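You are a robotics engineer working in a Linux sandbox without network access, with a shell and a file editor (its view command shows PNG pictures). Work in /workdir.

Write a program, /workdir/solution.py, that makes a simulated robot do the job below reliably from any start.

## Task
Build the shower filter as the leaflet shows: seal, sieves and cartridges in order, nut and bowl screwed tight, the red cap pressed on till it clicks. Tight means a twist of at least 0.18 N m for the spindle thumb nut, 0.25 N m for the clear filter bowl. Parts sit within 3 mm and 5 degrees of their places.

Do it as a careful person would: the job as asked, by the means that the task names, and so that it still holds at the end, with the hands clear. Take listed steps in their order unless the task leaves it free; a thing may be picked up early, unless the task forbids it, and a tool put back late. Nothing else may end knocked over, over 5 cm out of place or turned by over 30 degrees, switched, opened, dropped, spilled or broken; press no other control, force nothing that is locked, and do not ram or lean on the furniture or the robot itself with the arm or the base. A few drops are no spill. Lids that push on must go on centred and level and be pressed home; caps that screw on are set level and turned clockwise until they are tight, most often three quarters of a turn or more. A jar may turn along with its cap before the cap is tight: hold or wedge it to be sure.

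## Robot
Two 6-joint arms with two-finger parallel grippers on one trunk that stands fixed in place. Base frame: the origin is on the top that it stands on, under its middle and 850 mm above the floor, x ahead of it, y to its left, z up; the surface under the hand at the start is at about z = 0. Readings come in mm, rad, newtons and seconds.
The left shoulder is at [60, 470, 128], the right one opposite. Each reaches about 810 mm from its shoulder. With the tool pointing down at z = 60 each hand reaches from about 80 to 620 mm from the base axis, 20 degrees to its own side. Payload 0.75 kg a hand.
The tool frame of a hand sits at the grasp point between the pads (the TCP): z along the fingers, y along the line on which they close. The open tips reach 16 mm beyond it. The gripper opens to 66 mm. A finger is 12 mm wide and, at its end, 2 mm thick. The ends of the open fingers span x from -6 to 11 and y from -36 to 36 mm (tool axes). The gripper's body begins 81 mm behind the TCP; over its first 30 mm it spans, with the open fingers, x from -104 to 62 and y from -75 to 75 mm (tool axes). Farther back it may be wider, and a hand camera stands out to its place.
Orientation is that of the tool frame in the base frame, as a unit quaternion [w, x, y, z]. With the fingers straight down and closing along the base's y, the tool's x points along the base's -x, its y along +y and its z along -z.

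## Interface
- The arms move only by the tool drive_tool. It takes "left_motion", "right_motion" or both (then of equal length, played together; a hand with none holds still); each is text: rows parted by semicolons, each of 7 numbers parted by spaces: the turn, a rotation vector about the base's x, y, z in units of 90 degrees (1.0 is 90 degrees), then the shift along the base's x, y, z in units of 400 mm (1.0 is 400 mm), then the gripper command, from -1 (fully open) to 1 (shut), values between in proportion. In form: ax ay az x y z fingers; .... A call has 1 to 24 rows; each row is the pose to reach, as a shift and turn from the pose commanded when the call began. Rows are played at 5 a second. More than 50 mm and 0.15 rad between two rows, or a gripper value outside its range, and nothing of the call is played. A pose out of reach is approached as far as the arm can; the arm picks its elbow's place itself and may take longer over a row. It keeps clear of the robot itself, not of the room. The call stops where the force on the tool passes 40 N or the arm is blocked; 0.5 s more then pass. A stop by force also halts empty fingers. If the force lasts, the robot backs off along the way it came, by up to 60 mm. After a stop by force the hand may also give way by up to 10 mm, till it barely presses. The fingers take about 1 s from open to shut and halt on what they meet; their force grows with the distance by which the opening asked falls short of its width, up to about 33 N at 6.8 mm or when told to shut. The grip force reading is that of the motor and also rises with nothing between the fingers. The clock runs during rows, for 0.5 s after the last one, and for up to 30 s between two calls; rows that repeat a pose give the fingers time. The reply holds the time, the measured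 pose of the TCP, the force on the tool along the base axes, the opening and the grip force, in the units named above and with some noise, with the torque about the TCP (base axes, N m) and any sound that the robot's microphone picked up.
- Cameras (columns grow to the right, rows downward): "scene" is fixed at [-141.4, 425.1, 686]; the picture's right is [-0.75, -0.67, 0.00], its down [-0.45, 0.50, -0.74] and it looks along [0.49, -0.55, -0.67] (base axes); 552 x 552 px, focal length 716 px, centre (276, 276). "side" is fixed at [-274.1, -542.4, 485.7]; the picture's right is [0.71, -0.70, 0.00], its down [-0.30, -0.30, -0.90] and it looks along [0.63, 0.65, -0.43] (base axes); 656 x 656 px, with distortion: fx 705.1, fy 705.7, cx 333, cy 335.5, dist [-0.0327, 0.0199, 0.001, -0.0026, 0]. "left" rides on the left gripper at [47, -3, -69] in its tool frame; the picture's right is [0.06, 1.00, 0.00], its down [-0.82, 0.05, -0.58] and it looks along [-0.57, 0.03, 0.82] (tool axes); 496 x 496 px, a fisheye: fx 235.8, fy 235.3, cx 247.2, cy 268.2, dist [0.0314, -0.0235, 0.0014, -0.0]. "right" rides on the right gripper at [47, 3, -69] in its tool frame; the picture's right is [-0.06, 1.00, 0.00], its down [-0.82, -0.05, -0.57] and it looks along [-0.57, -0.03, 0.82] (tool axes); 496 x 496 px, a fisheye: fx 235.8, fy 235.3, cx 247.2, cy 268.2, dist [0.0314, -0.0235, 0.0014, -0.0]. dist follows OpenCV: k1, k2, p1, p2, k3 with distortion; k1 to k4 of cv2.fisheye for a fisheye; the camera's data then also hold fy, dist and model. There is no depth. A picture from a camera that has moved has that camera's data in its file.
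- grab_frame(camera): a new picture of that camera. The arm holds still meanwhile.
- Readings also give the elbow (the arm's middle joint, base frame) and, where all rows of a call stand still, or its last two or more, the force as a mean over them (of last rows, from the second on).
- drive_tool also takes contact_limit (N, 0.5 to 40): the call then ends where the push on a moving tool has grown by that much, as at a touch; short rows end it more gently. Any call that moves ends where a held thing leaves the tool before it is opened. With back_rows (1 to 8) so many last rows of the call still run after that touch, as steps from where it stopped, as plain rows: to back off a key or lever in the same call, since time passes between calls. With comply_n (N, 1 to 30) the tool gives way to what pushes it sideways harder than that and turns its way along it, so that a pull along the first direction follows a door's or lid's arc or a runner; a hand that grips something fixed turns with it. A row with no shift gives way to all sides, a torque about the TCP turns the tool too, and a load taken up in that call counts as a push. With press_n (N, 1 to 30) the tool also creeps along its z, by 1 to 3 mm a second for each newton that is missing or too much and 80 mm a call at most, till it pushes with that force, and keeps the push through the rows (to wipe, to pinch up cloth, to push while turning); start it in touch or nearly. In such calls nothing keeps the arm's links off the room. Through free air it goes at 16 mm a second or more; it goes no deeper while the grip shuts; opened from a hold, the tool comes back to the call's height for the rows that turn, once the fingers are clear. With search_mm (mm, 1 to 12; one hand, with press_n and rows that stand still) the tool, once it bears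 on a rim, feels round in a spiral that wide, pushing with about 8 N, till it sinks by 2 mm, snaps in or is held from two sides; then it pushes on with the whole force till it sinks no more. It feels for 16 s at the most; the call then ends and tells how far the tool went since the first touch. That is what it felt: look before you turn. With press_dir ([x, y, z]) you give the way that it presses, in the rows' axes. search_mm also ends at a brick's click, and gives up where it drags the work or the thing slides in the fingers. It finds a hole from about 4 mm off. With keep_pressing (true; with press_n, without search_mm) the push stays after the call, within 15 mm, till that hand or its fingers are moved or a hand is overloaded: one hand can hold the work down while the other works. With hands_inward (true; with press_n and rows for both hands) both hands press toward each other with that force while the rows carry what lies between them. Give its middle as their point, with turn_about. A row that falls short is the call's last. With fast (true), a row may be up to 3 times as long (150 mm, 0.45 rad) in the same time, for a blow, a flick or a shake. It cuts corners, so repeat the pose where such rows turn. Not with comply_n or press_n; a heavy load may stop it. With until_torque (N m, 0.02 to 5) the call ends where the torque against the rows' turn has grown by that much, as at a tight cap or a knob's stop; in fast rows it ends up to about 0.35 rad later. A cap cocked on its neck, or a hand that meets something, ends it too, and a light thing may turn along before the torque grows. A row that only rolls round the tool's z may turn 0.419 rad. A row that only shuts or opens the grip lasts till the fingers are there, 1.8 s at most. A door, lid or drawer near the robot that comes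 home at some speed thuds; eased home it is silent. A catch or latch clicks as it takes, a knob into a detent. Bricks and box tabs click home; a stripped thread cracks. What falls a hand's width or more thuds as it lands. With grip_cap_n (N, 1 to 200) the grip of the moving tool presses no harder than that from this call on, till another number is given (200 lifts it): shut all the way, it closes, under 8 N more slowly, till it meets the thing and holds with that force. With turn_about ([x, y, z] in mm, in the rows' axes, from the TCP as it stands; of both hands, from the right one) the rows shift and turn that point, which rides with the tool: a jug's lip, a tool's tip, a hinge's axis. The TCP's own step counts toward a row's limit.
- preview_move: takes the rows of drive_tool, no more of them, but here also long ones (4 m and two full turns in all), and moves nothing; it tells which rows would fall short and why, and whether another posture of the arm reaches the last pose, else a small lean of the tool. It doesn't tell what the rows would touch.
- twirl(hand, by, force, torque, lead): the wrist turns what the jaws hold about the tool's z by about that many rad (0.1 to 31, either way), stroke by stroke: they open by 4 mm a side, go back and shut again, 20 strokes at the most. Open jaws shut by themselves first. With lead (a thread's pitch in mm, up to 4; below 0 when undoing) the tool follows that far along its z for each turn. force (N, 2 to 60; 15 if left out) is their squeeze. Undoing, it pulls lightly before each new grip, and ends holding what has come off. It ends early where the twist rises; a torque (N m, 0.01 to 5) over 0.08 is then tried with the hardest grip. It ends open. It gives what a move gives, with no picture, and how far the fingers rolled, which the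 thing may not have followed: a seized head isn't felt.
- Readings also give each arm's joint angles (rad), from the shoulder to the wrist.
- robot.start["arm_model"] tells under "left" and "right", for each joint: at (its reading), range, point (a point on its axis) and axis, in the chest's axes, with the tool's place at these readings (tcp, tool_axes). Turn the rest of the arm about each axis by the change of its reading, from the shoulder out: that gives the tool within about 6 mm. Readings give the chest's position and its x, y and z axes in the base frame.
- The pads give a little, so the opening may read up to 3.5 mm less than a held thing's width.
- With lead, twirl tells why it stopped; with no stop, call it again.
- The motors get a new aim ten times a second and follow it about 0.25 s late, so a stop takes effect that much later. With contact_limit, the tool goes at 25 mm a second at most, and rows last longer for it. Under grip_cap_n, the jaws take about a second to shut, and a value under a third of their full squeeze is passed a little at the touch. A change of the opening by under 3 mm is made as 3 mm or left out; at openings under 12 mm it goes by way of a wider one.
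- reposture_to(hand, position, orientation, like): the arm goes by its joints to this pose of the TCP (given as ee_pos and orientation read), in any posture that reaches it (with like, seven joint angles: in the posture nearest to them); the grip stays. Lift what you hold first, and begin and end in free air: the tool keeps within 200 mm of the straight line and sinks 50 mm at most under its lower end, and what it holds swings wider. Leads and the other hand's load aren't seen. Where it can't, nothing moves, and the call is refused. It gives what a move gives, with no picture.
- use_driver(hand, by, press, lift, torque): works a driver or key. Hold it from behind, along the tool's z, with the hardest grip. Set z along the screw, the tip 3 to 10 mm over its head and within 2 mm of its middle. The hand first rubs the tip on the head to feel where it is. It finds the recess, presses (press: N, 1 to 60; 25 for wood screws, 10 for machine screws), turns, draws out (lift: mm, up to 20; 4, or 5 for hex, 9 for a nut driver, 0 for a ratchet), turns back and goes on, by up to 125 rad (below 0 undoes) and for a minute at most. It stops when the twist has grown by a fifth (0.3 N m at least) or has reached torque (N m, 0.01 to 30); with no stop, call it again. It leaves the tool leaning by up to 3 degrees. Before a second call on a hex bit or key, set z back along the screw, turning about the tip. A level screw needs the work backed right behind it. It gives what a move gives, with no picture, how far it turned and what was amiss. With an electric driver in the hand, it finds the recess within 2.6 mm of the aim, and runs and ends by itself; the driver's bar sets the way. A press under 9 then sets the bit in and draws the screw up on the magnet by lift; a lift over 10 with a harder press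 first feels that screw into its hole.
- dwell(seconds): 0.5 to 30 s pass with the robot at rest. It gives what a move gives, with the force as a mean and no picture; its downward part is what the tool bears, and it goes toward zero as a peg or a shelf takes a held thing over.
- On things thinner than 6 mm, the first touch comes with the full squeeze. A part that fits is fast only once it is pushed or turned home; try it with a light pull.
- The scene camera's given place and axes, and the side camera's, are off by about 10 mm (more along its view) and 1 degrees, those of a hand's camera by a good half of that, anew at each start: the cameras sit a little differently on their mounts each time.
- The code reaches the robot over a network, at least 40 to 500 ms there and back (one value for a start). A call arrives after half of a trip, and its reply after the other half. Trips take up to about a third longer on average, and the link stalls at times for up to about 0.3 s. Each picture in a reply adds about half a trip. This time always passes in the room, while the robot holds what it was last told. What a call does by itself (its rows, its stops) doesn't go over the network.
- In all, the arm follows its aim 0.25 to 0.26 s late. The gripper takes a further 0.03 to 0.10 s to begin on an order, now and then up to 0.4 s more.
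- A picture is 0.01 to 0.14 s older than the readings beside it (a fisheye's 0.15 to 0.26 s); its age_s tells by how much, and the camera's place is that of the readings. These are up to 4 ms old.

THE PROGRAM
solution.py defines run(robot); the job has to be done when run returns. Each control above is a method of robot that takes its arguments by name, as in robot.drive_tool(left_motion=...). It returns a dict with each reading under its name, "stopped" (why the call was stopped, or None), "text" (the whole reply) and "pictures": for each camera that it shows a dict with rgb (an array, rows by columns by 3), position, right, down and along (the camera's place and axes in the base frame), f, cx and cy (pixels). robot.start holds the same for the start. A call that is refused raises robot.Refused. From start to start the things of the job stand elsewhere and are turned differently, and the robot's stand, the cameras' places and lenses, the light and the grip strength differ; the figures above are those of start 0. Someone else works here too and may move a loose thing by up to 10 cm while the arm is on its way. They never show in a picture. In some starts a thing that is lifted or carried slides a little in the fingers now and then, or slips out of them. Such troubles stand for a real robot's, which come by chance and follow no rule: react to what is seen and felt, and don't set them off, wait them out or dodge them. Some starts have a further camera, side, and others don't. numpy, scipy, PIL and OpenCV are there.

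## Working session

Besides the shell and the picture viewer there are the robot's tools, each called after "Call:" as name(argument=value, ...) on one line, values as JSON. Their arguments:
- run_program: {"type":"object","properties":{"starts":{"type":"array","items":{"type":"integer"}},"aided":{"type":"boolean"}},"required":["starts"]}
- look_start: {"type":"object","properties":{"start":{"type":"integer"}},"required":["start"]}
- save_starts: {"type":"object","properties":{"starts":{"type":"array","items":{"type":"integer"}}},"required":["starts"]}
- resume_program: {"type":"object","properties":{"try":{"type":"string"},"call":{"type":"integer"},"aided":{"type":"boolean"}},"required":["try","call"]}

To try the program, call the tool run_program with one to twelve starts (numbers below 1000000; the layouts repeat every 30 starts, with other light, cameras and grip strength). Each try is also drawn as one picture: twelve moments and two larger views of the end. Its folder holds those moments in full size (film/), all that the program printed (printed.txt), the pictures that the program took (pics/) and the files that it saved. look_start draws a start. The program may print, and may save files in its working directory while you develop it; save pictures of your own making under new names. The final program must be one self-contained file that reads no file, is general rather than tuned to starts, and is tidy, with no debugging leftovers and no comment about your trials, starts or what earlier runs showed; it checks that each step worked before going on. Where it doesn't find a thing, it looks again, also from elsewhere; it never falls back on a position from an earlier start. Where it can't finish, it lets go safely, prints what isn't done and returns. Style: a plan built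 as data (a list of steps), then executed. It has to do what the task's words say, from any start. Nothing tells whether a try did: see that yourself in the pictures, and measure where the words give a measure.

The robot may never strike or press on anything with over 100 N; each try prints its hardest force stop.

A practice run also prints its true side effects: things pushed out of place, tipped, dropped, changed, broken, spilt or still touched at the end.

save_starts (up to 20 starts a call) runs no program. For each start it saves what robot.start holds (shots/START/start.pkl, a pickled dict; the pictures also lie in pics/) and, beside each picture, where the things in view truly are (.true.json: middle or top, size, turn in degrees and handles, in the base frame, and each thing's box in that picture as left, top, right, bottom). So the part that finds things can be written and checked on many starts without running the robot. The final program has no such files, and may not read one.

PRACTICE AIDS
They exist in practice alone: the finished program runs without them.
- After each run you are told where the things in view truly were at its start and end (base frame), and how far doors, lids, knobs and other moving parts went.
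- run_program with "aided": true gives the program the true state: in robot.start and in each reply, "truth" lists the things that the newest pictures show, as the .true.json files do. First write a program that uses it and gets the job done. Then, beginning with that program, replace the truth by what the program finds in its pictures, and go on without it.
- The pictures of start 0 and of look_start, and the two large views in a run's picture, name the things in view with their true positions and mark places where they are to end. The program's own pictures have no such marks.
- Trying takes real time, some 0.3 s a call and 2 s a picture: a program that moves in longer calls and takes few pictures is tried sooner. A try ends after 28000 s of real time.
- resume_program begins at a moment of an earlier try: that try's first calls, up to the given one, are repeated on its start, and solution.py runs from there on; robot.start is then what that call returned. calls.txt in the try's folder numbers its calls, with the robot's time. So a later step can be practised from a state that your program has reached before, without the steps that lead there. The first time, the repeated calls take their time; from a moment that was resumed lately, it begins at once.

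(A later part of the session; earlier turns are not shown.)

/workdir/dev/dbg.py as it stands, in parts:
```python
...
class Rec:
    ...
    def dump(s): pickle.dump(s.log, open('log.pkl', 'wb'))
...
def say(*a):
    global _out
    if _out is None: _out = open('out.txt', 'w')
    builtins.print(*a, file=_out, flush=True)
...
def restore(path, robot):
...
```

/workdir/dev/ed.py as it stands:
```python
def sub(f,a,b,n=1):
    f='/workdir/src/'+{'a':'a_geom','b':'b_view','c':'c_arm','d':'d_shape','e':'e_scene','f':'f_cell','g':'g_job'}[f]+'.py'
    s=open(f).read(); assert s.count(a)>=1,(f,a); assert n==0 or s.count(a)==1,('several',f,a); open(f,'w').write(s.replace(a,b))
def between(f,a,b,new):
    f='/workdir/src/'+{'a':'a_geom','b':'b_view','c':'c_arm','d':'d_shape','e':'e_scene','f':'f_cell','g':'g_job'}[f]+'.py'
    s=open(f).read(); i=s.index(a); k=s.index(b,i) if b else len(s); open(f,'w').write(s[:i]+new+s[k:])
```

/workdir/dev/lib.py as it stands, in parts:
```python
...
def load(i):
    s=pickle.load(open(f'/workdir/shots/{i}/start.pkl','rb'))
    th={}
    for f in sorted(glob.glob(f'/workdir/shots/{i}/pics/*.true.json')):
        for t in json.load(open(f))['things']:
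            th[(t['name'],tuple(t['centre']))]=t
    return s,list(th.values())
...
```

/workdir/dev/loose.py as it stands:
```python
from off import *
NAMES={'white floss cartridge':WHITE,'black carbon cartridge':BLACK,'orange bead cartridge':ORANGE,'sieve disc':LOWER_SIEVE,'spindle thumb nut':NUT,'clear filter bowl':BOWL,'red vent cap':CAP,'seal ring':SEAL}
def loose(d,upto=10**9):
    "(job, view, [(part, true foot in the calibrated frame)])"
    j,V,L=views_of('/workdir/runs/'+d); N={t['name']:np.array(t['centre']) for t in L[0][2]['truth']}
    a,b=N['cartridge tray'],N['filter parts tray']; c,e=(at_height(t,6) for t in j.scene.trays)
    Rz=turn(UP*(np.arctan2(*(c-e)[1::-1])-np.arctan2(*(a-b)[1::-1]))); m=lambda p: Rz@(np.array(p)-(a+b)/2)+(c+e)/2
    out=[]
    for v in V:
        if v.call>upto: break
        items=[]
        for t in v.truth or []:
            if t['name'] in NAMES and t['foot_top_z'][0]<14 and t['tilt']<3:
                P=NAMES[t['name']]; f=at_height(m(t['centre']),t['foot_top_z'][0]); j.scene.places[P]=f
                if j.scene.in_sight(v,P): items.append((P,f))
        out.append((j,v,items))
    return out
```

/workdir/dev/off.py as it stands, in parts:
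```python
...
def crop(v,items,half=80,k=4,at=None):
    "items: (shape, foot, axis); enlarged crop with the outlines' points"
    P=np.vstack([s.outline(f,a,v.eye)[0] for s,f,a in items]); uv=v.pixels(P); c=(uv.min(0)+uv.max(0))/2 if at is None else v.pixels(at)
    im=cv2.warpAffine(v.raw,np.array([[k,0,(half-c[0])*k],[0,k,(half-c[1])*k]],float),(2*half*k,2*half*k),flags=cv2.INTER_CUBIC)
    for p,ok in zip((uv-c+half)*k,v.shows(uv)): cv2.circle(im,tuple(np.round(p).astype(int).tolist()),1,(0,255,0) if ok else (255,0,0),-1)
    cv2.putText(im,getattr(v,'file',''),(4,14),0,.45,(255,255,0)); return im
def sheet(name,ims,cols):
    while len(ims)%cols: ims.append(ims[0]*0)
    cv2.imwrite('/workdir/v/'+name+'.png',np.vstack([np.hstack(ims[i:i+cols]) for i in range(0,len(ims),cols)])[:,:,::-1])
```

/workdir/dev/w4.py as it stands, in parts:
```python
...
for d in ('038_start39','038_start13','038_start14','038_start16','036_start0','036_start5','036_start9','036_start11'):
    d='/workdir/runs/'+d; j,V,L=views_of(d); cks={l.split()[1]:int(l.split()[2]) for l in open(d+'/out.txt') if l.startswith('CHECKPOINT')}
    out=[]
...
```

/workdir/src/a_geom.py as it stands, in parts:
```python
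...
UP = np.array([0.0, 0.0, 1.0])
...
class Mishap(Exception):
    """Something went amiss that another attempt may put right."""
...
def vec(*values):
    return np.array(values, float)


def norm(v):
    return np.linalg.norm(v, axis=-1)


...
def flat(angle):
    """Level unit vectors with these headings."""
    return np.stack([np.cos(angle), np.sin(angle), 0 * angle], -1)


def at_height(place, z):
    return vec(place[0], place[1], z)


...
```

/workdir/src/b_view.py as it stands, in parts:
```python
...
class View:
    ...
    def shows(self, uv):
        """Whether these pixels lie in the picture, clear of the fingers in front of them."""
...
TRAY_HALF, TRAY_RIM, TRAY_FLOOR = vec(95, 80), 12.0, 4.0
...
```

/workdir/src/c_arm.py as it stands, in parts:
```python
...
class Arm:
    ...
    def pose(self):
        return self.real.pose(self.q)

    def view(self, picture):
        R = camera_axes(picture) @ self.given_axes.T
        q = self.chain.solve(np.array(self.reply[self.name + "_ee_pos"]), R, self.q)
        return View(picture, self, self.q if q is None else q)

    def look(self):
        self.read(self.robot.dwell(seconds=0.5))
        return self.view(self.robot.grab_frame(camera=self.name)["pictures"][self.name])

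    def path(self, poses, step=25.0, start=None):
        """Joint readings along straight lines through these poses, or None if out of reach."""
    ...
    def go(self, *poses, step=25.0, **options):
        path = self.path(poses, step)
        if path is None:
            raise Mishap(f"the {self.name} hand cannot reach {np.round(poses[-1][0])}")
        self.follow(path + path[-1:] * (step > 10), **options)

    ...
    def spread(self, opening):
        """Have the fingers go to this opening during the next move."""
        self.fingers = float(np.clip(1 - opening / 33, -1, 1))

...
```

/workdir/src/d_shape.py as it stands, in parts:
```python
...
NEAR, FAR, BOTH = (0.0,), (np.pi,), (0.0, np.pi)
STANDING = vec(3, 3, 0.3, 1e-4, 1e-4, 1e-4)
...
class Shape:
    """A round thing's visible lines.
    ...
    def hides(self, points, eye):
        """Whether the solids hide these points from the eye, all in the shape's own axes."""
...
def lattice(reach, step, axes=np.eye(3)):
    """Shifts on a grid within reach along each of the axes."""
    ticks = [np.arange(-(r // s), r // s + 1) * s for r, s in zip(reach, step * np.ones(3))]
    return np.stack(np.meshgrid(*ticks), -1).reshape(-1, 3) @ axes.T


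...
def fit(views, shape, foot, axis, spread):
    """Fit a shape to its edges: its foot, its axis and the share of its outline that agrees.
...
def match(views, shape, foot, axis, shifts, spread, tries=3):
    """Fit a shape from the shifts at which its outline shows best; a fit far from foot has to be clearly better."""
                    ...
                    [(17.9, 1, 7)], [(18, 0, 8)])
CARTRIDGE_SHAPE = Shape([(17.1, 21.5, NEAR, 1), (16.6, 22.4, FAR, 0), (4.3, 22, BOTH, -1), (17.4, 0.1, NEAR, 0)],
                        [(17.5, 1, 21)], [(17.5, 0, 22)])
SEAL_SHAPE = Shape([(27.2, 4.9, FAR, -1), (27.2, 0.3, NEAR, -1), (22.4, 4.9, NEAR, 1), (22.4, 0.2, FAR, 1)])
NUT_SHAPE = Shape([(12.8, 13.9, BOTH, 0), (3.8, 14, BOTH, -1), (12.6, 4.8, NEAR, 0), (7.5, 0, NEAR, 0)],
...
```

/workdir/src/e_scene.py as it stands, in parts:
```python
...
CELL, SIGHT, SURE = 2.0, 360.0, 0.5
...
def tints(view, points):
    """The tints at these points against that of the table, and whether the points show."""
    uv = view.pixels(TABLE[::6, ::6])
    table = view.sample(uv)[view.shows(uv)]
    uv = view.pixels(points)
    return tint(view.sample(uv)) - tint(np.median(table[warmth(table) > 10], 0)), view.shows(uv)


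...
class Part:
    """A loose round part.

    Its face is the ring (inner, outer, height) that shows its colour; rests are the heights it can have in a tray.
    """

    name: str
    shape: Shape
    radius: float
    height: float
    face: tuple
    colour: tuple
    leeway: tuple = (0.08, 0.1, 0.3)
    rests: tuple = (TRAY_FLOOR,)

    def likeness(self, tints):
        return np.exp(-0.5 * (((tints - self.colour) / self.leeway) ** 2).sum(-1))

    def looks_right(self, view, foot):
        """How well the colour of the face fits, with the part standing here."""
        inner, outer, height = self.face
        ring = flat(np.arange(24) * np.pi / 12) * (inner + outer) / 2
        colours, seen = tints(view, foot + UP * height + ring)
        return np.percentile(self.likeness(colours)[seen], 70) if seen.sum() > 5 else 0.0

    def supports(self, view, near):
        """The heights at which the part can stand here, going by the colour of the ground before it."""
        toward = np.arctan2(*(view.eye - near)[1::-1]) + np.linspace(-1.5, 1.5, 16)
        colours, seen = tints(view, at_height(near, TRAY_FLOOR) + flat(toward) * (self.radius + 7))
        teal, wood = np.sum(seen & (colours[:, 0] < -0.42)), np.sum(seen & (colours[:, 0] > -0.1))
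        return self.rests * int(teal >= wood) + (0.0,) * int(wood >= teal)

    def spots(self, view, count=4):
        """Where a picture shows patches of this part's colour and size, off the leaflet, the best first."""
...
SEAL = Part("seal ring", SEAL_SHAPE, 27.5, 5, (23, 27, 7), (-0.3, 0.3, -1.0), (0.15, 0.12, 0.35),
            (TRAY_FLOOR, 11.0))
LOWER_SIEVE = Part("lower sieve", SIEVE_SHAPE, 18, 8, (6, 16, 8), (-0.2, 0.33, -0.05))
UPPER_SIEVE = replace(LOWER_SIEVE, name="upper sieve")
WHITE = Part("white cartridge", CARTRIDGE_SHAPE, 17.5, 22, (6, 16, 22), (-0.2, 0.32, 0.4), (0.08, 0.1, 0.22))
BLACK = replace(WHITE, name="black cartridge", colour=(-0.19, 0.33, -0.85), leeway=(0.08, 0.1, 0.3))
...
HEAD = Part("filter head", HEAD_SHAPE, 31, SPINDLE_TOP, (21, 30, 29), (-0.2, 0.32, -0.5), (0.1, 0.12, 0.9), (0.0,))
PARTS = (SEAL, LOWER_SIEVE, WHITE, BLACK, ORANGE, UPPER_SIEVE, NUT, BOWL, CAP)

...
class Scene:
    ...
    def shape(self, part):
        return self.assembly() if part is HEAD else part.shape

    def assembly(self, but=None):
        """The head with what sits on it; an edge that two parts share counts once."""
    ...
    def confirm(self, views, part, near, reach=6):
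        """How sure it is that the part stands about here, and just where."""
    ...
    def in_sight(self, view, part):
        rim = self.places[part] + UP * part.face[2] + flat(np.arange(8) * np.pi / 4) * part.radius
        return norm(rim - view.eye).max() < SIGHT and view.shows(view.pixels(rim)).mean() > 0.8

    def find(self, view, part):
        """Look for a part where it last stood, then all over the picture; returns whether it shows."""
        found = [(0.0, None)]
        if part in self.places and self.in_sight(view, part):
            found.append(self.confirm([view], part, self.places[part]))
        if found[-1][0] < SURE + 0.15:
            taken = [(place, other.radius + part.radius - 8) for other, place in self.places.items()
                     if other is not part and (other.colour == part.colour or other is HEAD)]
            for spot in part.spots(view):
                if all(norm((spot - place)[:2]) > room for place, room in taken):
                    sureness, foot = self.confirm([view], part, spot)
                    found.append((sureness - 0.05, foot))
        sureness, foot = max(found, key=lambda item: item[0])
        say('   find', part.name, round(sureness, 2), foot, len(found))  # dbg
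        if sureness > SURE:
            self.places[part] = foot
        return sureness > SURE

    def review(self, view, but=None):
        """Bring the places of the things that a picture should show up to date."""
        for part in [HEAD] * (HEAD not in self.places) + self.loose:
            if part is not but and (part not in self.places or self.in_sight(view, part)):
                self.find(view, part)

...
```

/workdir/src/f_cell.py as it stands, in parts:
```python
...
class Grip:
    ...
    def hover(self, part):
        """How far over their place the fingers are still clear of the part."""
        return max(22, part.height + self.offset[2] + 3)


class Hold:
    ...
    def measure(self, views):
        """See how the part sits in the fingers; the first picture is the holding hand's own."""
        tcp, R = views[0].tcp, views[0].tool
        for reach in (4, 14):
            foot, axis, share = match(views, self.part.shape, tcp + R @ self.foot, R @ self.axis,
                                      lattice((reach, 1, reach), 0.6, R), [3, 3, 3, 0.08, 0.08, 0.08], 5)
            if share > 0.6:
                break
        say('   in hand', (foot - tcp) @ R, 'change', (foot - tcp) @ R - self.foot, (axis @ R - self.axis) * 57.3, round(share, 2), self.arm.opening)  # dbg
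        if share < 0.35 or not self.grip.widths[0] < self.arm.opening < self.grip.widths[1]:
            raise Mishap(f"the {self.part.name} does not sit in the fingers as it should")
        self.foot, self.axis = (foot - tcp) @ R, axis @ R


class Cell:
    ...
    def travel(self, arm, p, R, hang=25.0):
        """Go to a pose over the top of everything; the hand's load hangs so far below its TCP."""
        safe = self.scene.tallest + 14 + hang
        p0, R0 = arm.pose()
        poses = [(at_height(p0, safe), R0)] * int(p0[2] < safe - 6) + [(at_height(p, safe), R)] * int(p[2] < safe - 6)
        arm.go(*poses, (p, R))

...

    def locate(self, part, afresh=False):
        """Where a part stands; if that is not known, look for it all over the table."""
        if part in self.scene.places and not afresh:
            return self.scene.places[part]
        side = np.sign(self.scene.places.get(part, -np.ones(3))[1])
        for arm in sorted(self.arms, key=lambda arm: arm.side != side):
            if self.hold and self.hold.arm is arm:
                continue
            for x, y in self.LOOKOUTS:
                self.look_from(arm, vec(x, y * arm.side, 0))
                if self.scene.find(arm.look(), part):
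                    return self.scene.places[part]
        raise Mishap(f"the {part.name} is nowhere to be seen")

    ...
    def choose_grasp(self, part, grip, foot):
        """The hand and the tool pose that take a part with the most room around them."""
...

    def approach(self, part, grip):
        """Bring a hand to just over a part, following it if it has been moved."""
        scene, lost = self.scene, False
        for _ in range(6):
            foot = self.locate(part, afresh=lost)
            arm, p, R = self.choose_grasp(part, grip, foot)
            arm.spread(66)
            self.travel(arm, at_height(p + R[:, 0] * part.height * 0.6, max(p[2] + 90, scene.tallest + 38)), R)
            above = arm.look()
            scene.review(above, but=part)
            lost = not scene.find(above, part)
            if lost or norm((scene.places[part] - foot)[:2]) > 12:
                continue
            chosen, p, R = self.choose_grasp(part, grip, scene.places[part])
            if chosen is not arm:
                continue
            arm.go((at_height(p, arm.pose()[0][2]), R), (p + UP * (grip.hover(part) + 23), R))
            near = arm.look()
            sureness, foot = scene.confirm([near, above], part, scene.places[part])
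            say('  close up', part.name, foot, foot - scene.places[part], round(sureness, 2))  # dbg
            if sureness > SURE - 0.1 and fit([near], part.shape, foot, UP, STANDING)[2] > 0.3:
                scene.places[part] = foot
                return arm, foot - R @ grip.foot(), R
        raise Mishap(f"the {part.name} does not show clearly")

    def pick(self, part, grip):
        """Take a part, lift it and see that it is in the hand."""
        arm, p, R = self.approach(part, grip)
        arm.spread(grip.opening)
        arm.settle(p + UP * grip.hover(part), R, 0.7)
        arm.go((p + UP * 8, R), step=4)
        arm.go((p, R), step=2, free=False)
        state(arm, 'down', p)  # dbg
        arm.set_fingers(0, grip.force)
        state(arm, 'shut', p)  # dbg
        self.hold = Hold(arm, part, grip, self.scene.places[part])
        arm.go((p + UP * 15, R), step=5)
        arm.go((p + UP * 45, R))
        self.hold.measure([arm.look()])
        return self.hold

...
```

View /workdir/v/w.png

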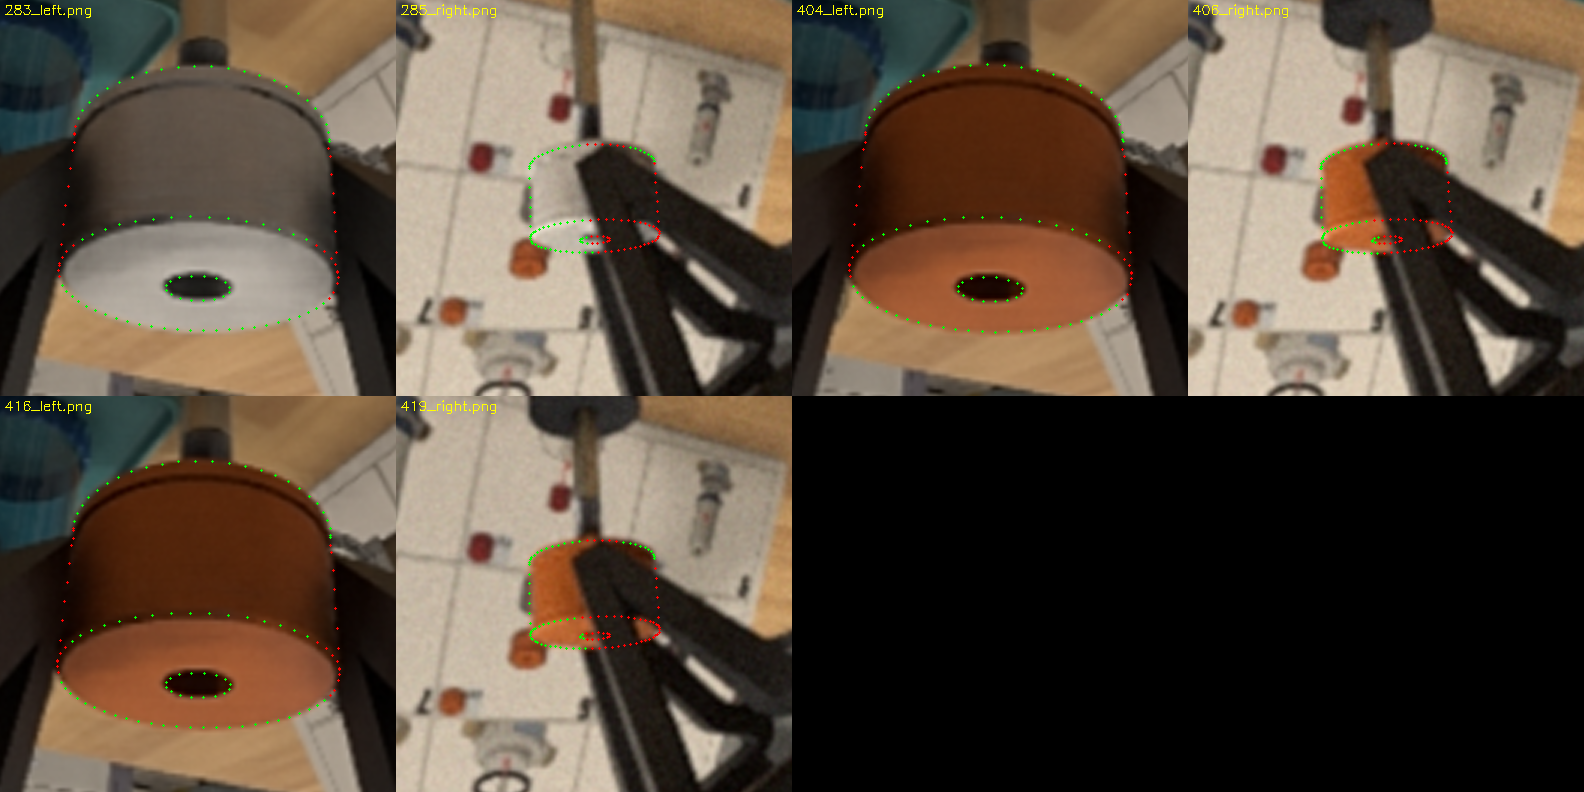

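```bash
cd /workdir/dev && python3 - <<'E'
from ed import *
between('d','CARTRIDGE_SHAPE =','SEAL_SHAPE','''CARTRIDGE_SHAPE = Shape([(18.1, 21.3, NEAR, 1), (18, 21.8, FAR, 0), (3.9, 22.2, BOTH, -1), (17.9, 0.8, NEAR, 0)],
                        [(17.9, 1, 21)], [(17.9, 0, 22)])
CARTRIDGE_CLOSE_UP = Shape([(17.1, 21.5, NEAR, 1), (16.6, 22.4, FAR, 0), (4.3, 22, BOTH, -1), (17.4, 0.1, NEAR, 0)],
                           [(17.5, 1, 21)], [(17.5, 0, 22)])
''')
sub('e','''    rests: tuple = (TRAY_FLOOR,)
''','''    rests: tuple = (TRAY_FLOOR,)
    close_up: Shape = None
''')
sub('e','''can have in a tray.
''','''can have in a tray;
    close_up is its shape as a hand sees it between its own fingers, where that differs.
''')
sub('e','''CARTRIDGE_SHAPE, 17.5, 22, (6, 16, 22), (-0.2, 0.32, 0.4), (0.08, 0.1, 0.22))''','''CARTRIDGE_SHAPE, 18, 22, (6, 16, 22), (-0.2, 0.32, 0.4), (0.08, 0.1, 0.22),
             close_up=CARTRIDGE_CLOSE_UP)''')
sub('f','''match(views, self.part.shape, tcp + R @ self.foot, R @ self.axis,''','''match(views, self.part.close_up or self.part.shape, tcp + R @ self.foot, R @ self.axis,''')
E
cat > w5.py <<'E'
from loose import *
import glob,os
runs=[d.split('/')[-1] for d in sorted(glob.glob('/workdir/runs/03[5-8]*')) if os.path.exists(d+'/ck_cal.pkl')]
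out=[]
for d in runs:
    for j,v,it in loose(d,330):
        for P,f in it:
            foot,_,sh=match([v],P.shape,f,UP,lattice((3,3,0),.8),STANDING,2)
            inner,outer,height=P.face
            ring=np.vstack([flat(np.arange(24)*np.pi/12+r)*r for r in np.linspace(inner+1,outer-1,4)])
            c,seen=tints(v,foot+UP*height+ring); c=c[seen]
            if len(c)<10: continue
            out.append((d,v.file,P.name,norm(v.eye-f),sh,P.looks_right(v,foot),np.median(c,0),np.percentile(c[:,2],[10,90]),foot-f))
pickle.dump(out,open('/tmp/w5.pkl','wb'))
for n in sorted({o[2] for o in out}):
    O=[o for o in out if o[2]==n]; pc=lambda x: np.percentile(x,[2,10,50,90,98],axis=0).T
    print(n,len(O),'share',pc([o[4] for o in O]),'col',pc([o[5] for o in O]),'score',pc([o[4]*o[5]**.25 for o in O])); print('   tint',*pc([o[6] for o in O]),'spread',pc([o[7][1]-o[7][0] for o in O]))
E
time python3 w5.py
```

```text
black cartridge 108 share [0.61 0.69 0.84 0.88 0.91] col [0.4  0.56 0.93 0.98 1.  ] score [0.56 0.63 0.79 0.86 0.88]
   tint [-0.21 -0.2  -0.18 -0.15 -0.08] [0.25 0.29 0.32 0.35 0.36] [-1.17 -1.08 -0.81 -0.7  -0.63] spread [0.01 0.02 0.03 0.08 0.14]
bowl 481 share [0.22 0.38 0.81 0.89 0.92] col [0.   0.22 0.5  0.7  0.86] score [0.05 0.2  0.69 0.77 0.8 ]
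   tint [-0.69 -0.68 -0.62 -0.17 -0.08] [0.14 0.26 0.44 0.54 0.62] [-1.33 -1.14 -0.96 -0.71 -0.33] spread [0.21 0.29 0.46 0.73 1.08]
lower sieve 312 share [0.57 0.78 0.84 0.96 0.99] col [0.24 0.63 0.94 0.98 0.99] score [0.38 0.72 0.82 0.93 0.98]
   tint [-0.22 -0.21 -0.19 -0.15 -0.12] [0.21 0.27 0.32 0.35 0.36] [-0.53 -0.18 -0.01  0.05  0.09] spread [0.06 0.08 0.16 0.39 0.61]
orange cartridge 164 share [0.14 0.75 0.9  0.98 1.  ] col [0.   0.05 0.68 0.95 0.99] score [0.   0.44 0.82 0.94 0.98]
   tint [-0.13  0.07  0.3   0.35  0.39] [-0.33 -0.28 -0.21 -0.09  0.28] [-1.4  -0.27 -0.07 -0.01  0.02] spread [0.01 0.01 0.03 0.1  0.2 ]
red cap 250 share [0.   0.68 0.93 0.95 0.97] col [0.   0.04 0.71 0.92 0.95] score [0.   0.39 0.75 0.91 0.93]
   tint [-0.12  0.1   0.44  0.73  0.76] [0.13 0.22 0.27 0.33 0.43] [-1.28 -0.74 -0.41 -0.06  0.01] spread [0.03 0.06 0.16 0.38 0.5 ]
seal ring 101 share [0.62 0.74 0.83 0.91 0.96] col [0.6  0.71 0.87 0.95 0.98] score [0.58 0.7  0.79 0.88 0.95]
   tint [-0.4  -0.35 -0.27 -0.22 -0.2 ] [0.22 0.25 0.28 0.33 0.34] [-1.18 -1.13 -1.   -0.9  -0.83] spread [0.08 0.1  0.18 0.68 0.82]
thumb nut 423 share [0.64 0.71 0.77 0.9  0.96] col [0.31 0.4  0.63 0.87 0.94] score [0.54 0.6  0.7  0.8  0.86]
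   tint [-0.17 -0.03  0.05  0.08  0.11] [-0.56 -0.53 -0.45 -0.35 -0.07] [-0.58 -0.49 -0.31 -0.02  0.21] spread [0.03 0.04 0.08 0.12 0.16]
white cartridge 255 share [0.78 0.81 0.91 0.96 1.  ] col [0.12 0.34 0.78 0.97 0.99] score [0.47 0.64 0.83 0.94 0.96]
   tint [-0.28 -0.23 -0.18 -0.14 -0.1 ] [0.17 0.23 0.29 0.36 0.38] [0.14 0.19 0.3  0.44 0.45] spread [0.   0.01 0.02 0.07 0.11]
real	1m5.986s
user	1m4.898s
sys	0m0.760s
```

```bash
cd /workdir/dev && python3 - <<'E'
from ed import *
sub('e','(-0.2, 0.32, 0.4), (0.08, 0.1, 0.22),','(-0.19, 0.3, 0.34), (0.09, 0.12, 0.15),')
E
cat > w6.py <<'E'
from loose import *
import glob,os
runs=[d.split('/')[-1] for d in sorted(glob.glob('/workdir/runs/03[5-8]*')) if os.path.exists(d+'/ck_cal.pkl')]
out=[]
for d in runs[int(sys.argv[1])::2]:
    D=loose(d,330)
    for j,v,it in [x for x in D if x[1].opening>60 and len(x[2])>=2][::2][:9]:
        for P in PARTS:
            if P is UPPER_SIEVE: continue
            true=[f for Q,f in it if Q is P]; best=[0]*len(true); false=(0,None)
            for spot in P.spots(v):
                s,foot=j.scene.confirm([v],P,spot)
                near=[k for k,f in enumerate(true) if norm((f-foot)[:2])<7]
                if near: best[near[0]]=max(best[near[0]],s)
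                elif s>false[0]:
                    T=min(v.truth,key=lambda t: norm((np.array(t['centre'])-foot)[:2])); dist=norm((np.array(T['centre'])-foot)[:2])
                    if not (NAMES.get(T['name']) is P and dist<12): false=(s,T['name'],round(dist))
            out.append((d,v.file,P.name,best,false))
pickle.dump(out,open('/tmp/w6_%s.pkl'%sys.argv[1],'wb'))
E
cat > w6r.py <<'E'
import pickle,numpy as np
np.set_printoptions(precision=2,suppress=True,linewidth=200)
out=sum((pickle.load(open('/tmp/w6_%d.pkl'%k,'rb')) for k in (0,1)),[])
for n in sorted({o[2] for o in out}):
    O=[o for o in out if o[2]==n]; t=np.array([b for o in O for b in o[3]])
    print(n,len(t),'true',np.percentile(t,[5,10,25,50]),'<.55: %d'%(t<.55).sum(),'false',[(o[0][-7:],o[1][:5],round(o[4][0],2),*o[4][1:]) for o in sorted(O,key=lambda o:-o[4][0])[:5]])
E
export OMP_NUM_THREADS=1; time (python3 w6.py 0 & python3 w6.py 1; wait); python3 w6r.py
```

```text
black cartridge 30 true [0.77 0.79 0.81 0.84] <.55: 0 false [('_start7', '007_l', np.float64(0.46), 'filter head', 14), ('_start7', '007_l', np.float64(0.44), 'filter head', 14), ('_start9', '053_r', np.float64(0.41), 'clear filter bowl', 7), ('start14', '019_l', np.float64(0.4), 'filter head', 17), ('_start9', '151_r', np.float64(0.39), 'filter head', 34)]
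bowl 90 true [0.41 0.47 0.57 0.68] <.55: 20 false [('start10', '064_r', np.float64(0.49), 'clear filter bowl', 28), ('start16', '091_r', np.float64(0.46), 'clear filter bowl', 31), ('_start7', '052_r', np.float64(0.43), 'clear filter bowl', 24), ('start11', '121_r', np.float64(0.42), 'clear filter bowl', 23), ('_start7', '052_r', np.float64(0.42), 'clear filter bowl', 25)]
lower sieve 77 true [0.66 0.71 0.78 0.82] <.55: 0 false [('_start0', '141_r', np.float64(0.59), 'filter head', 43), ('start14', '052_r', np.float64(0.55), 'white floss cartridge', 6), ('start14', '019_l', np.float64(0.54), 'white floss cartridge', 2), ('start39', '040_r', np.float64(0.51), 'filter head', 72), ('_start7', '136_l', np.float64(0.5), 'filter head', 54)]
orange cartridge 33 true [0.39 0.65 0.8  0.85] <.55: 2 false [('start12', '138_l', np.float64(0.12), 'orange bead cartridge', 19), ('_start0', '213_l', np.float64(0.11), 'orange bead cartridge', 20), ('_start9', '158_l', np.float64(0.08), 'sieve disc', 175), ('_start0', '007_l', 0, None), ('_start0', '019_l', 0, None)]
red cap 69 true [0.64 0.65 0.71 0.82] <.55: 0 false [('_start0', '007_l', 0, None), ('_start0', '019_l', 0, None), ('_start0', '028_r', 0, None), ('_start0', '038_r', 0, None), ('_start0', '050_r', 0, None)]
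seal ring 46 true [0.7  0.72 0.75 0.8 ] <.55: 0 false [('start16', '019_l', np.float64(0.43), 'filter head', 26), ('start16', '019_l', np.float64(0.41), 'filter head', 25), ('start11', '061_r', np.float64(0.37), 'clear filter bowl', 38), ('_start0', '141_r', np.float64(0.35), 'clear filter bowl', 44), ('start39', '053_r', np.float64(0.34), 'clear filter bowl', 2)]
thumb nut 70 true [0.6  0.6  0.68 0.72] <.55: 1 false [('_start7', '125_r', np.float64(0.39), 'clear filter bowl', 100), ('start11', '121_r', np.float64(0.37), 'filter head', 49), ('_start9', '053_r', np.float64(0.37), 'filter head', 29), ('start12', '007_l', np.float64(0.36), 'filter head', 41), ('_start9', '061_r', np.float64(0.36), 'filter head', 31)]
white cartridge 46 true [0.55 0.67 0.78 0.88] <.55: 3 false [('start12', '007_l', np.float64(0.63), 'sieve disc', 6), ('start39', '007_l', np.float64(0.58), 'sieve disc', 4), ('start39', '040_r', np.float64(0.56), 'filter head', 76), ('start16', '007_l', np.float64(0.52), 'sieve disc', 4), ('start16', '051_r', np.float64(0.52), 'red vent cap', 56)]
real	1m17.638s
user	2m14.259s
sys	0m2.757s
```

```bash
cd /workdir/dev && python3 - <<'E'
from ed import *
sub('e','''PARTS = (SEAL,''','''LOOK_ALIKES = {WHITE: LOWER_SIEVE, LOWER_SIEVE: WHITE, UPPER_SIEVE: WHITE}
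PARTS = (SEAL,''')
between('e','    def find(self','    def review(','''    def could_stand(self, view, part, spot):
        """Whether a spot is free for a part and not just the head's stack seen against the table."""
        for other, place in self.places.items():
            if other is not part and (other.colour == part.colour or other is HEAD):
                if norm((spot - place)[:2]) < other.radius + part.radius - 8:
                    return False
        if part is HEAD or HEAD not in self.places:
            return True
        return not self.assembly().hides(spot[None] + UP * part.face[2] - self.head, view.eye - self.head)[0]

    def is_other(self, view, part, foot, sureness):
        """Whether a part that looks much the same fits this place better."""
        other = LOOK_ALIKES.get(part)
        return other and self.confirm([view], other, foot + UP * (part.face[2] - other.face[2]))[0] > sureness

    def find(self, view, part, ruled_out=()):
        """Look for a part where it last stood, then all over the picture; returns whether it shows."""
        found = []
        if part in self.places and self.in_sight(view, part):
            found.append(self.confirm([view], part, self.places[part]))
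        if not found or found[0][0] < SURE + 0.15:
            for spot in part.spots(view):
                if self.could_stand(view, part, spot):
                    sureness, foot = self.confirm([view], part, spot)
                    found.append((sureness - 0.05, foot))
        for sureness, foot in sorted(found, key=lambda item: -item[0]):
            say('   find', part.name, round(sureness, 2), foot, len(found))  # dbg
            if sureness < SURE:
                break
            if all(norm((foot - place)[:2]) > 12 for place in ruled_out) and not self.is_other(view, part, foot, sureness):
                self.places[part] = foot
                return True
        return False

''')
sub('f','''    def locate(self, part, afresh=False):''','''    def locate(self, part, afresh=False, ruled_out=()):''')
sub('f','''if self.scene.find(arm.look(), part):''','''if self.scene.find(arm.look(), part, ruled_out):''')
between('f','    def approach(self','    def pick(','''    def approach(self, part, grip):
        """Bring a hand to just over a part, following it if it has been moved."""
        scene, lost, ruled_out = self.scene, False, []
        for _ in range(6):
            foot = self.locate(part, lost, ruled_out)
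            arm, p, R = self.choose_grasp(part, grip, foot)
            arm.spread(66)
            self.travel(arm, at_height(p + R[:, 0] * part.height * 0.6, max(p[2] + 90, scene.tallest + 38)), R)
            above = arm.look()
            scene.review(above, but=part)
            lost = not scene.find(above, part, ruled_out)
            if lost:
                ruled_out.append(foot)
            if lost or norm((scene.places[part] - foot)[:2]) > 12:
                continue
            chosen, p, R = self.choose_grasp(part, grip, scene.places[part])
            if chosen is not arm:
                continue
            arm.go((at_height(p, arm.pose()[0][2]), R), (p + UP * (grip.hover(part) + 23), R))
            near = arm.look()
            sureness, foot = scene.confirm([near, above], part, scene.places[part])
            say('  close up', part.name, foot, foot - scene.places[part], round(sureness, 2))  # dbg
            if sureness > SURE - 0.1 and fit([near], part.shape, foot, UP, STANDING)[2] > 0.3:
                scene.places[part] = foot
                return arm, foot - R @ grip.foot(), R
        raise Mishap(f"the {part.name} does not show clearly")

''')
E
cat > w7.py <<'E'
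from loose import *
import glob,os
runs=[d.split('/')[-1] for d in sorted(glob.glob('/workdir/runs/03[5-8]*')) if os.path.exists(d+'/ck_cal.pkl')]
n=bad=miss=0
for d in runs[int(sys.argv[1])::2]:
    D=loose(d,330); cks=sorted((int(l.split()[2]),l.split()[1]) for l in open('/workdir/runs/'+d+'/out.txt') if l.startswith('CHECKPOINT'))
    for j,v,it in [x for x in D if x[1].opening>60][::2][:12]:
        sc=restore('/workdir/runs/%s/ck_%s.pkl'%(d,([c for e,c in cks if e<v.call] or ['cal'])[-1]),None).scene; head=sc.head
        for P in (WHITE,UPPER_SIEVE,BLACK,SEAL):
            if P in sc.fitted: continue
            sc.places={HEAD:head}; Q=LOWER_SIEVE if P is UPPER_SIEVE else P
            ok=sc.find(v,P); n+=1
            if ok:
                dd=[norm((np.array(t['centre'])-sc.places[P])[:2]) for t in v.truth if NAMES.get(t['name']) is Q]
                if min(dd+[99])>12: bad+=1; print('false',d,v.file,P.name,sc.places[P],sc.confirm([v],P,sc.places[P])[0],head)
            elif any(q is Q for q,f in it): miss+=1; print('miss',d,v.file,P.name)
print(n,bad,miss)
E
export OMP_NUM_THREADS=1; time (python3 w7.py 0 & python3 w7.py 1; wait)
```

```text
false 035_start10 032_right.png upper sieve [ 411.42 -230.8     4.  ] 0.6094013994748796 [269.69 -72.23   0.  ]
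miss 035_start10 123_left.png white cartridge
false 036_start0 032_right.png upper sieve [ 423.92 -213.79    0.  ] 0.5664442630717645 [318.5  -80.16   0.  ]
false 036_start16 032_right.png upper sieve [ 362.61 -217.35    4.  ] 0.6082232379537205 [225.66 -44.2    0.  ]
miss 038_start12 014_left.png black cartridge
false 038_start39 040_right.png white cartridge [250.92 -90.69   4.  ] 0.5788646174331551 [202.31 -32.36   0.  ]
333 4 2
false 035_start0 031_right.png upper sieve [ 423.1  -212.29    4.  ] 0.5747707613196739 [319.02 -79.24   0.  ]
false 035_start9 033_right.png upper sieve [ 292.22 -153.77    4.  ] 0.6068716822000773 [201.43 -32.85   0.  ]
false 036_start9 033_right.png upper sieve [ 291.8  -153.58    4.  ] 0.6247056350310385 [201.44 -32.6    0.  ]
false 038_start16 032_right.png upper sieve [ 362.21 -216.97    4.  ] 0.5900376217803286 [225.56 -44.54   0.  ]
miss 038_start16 132_left.png white cartridge
377 4 1
real	0m50.015s
user	1m26.049s
sys	0m2.173s
```

```bash
cd /workdir/dev && cat > w8.py <<'E'
from loose import *
ims=[]
for d,f,P,at in (('035_start10','032_right.png',UPPER_SIEVE,(411.4,-230.8,4)),('036_start9','033_right.png',UPPER_SIEVE,(291.8,-153.6,4)),('038_start39','040_right.png',WHITE,(250.9,-90.7,4)),('035_start10','123_left.png',WHITE,None),('038_start12','014_left.png',BLACK,None),('038_start16','132_left.png',WHITE,None)):
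    for j,v,it in loose(d,330):
        if v.file==f:
            foot=vec(*at) if at else [q for p,q in it if p is P][0]
            ims.append(crop(v,[(P.shape,foot,UP)],half=60,k=4)); print(d,f,j.scene.confirm([v],P,foot),P.spots(v),foot, P.looks_right(v,foot), np.median(tints(v,foot+UP*P.face[2]+flat(np.arange(24.))*11)[0],0))
sheet('w',ims,3)
E
python3 w8.py
```

```text
035_start10 032_right.png (np.float64(0.6010165617569055), array([ 411.44, -230.8 ,    4.  ])) [[ 412. -230.    4.]
 [ 268.  -82.    4.]
 [ 282.  -42.    4.]
 [ 262.  -40.    4.]] [ 411.4 -230.8    4. ] 0.7387281344679283 [-0.17  0.27  0.13]
036_start9 033_right.png (np.float64(0.6247056350310385), array([ 291.64, -153.68,    4.  ])) [[ 290. -152.    4.]
 [ 208.  -38.    4.]
 [  40.   -6.    4.]
 [ 216.    0.    4.]] [ 291.8 -153.6    4. ] 0.6970405583390065 [-0.18  0.3   0.19]
038_start39 040_right.png (np.float64(0.5788646174331551), array([250.92, -90.6 ,   4.  ])) [[252. -90.   4.]] [250.9 -90.7   4. ] 0.8406776442228034 [-0.15  0.24  0.13]
035_start10 123_left.png (np.float64(0.4893874139219657), array([262.24,  90.73,   0.  ])) [[262. 100.   4.]
 [324. 200.   4.]] [262.85  99.3    4.  ] 0.8567030289172718 [-0.19  0.32  0.26]
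038_start12 014_left.png (np.float64(0.5399474278003383), array([260.74, 222.19,   4.  ])) [[262. 222.   4.]] [260.52 222.09   4.  ] 0.5739173725806967 [-0.12  0.32 -0.64]
038_start16 132_left.png (np.float64(0.5435246227279461), array([215.75,  98.5 ,   4.  ])) [[216.  98.   4.]] [216.49  98.78   4.  ] 0.20291698863655278 [-0.1   0.22  0.14]
```

View /workdir/v/w.png

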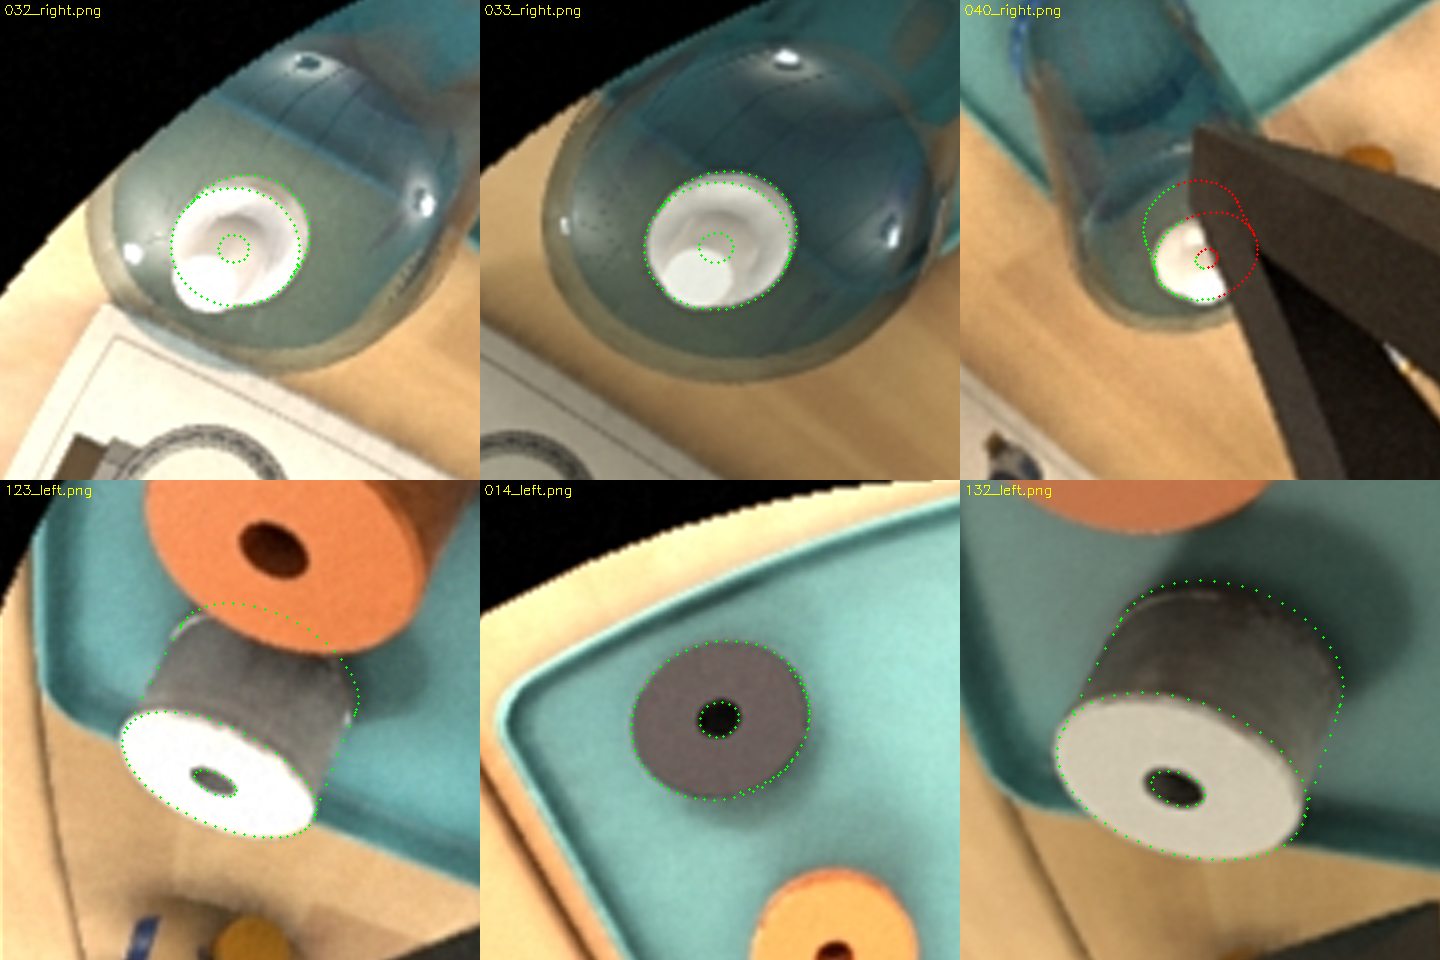

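```bash
cd /workdir/dev && python3 - <<'E'
from ed import *
between('e','    def could_stand(self','    def is_other(','''    def could_stand(self, view, part, spot):
        """Whether a spot is free for a part, and not just something tall seen against the table."""
        for other, place in self.places.items():
            rival, tall = other.colour == part.colour or other is HEAD, other.height > max(100, part.height)
            if other is not part and rival and norm((spot - place)[:2]) < other.radius + part.radius - 8:
                return False
            if tall and self.shape(other).hides(spot[None] + UP * part.face[2] - place, view.eye - place)[0]:
                return False
        return True

''')
sub('e','''        for part in [HEAD] * (HEAD not in self.places) + self.loose:''','''        for part in [HEAD] * (HEAD not in self.places) + sorted(self.loose, key=lambda part: -part.height):''')
sub('e','''np.sum(seen & (colours[:, 0] > -0.1))''','''np.sum(seen & (norm(colours[:, :2]) < 0.15))''')
E
sed -i 's/sc.places={HEAD:head}/sc.places={HEAD:head,BOWL:sc.places[BOWL]}/' w7.py
export OMP_NUM_THREADS=1; time (python3 w7.py 0 & python3 w7.py 1; wait); cd ..; ./mk
```

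```text
miss 038_start12 014_left.png black cartridge
333 0 1
miss 038_start16 132_left.png white cartridge
377 0 1
real	0m48.309s
user	1m23.615s
sys	0m1.862s
```

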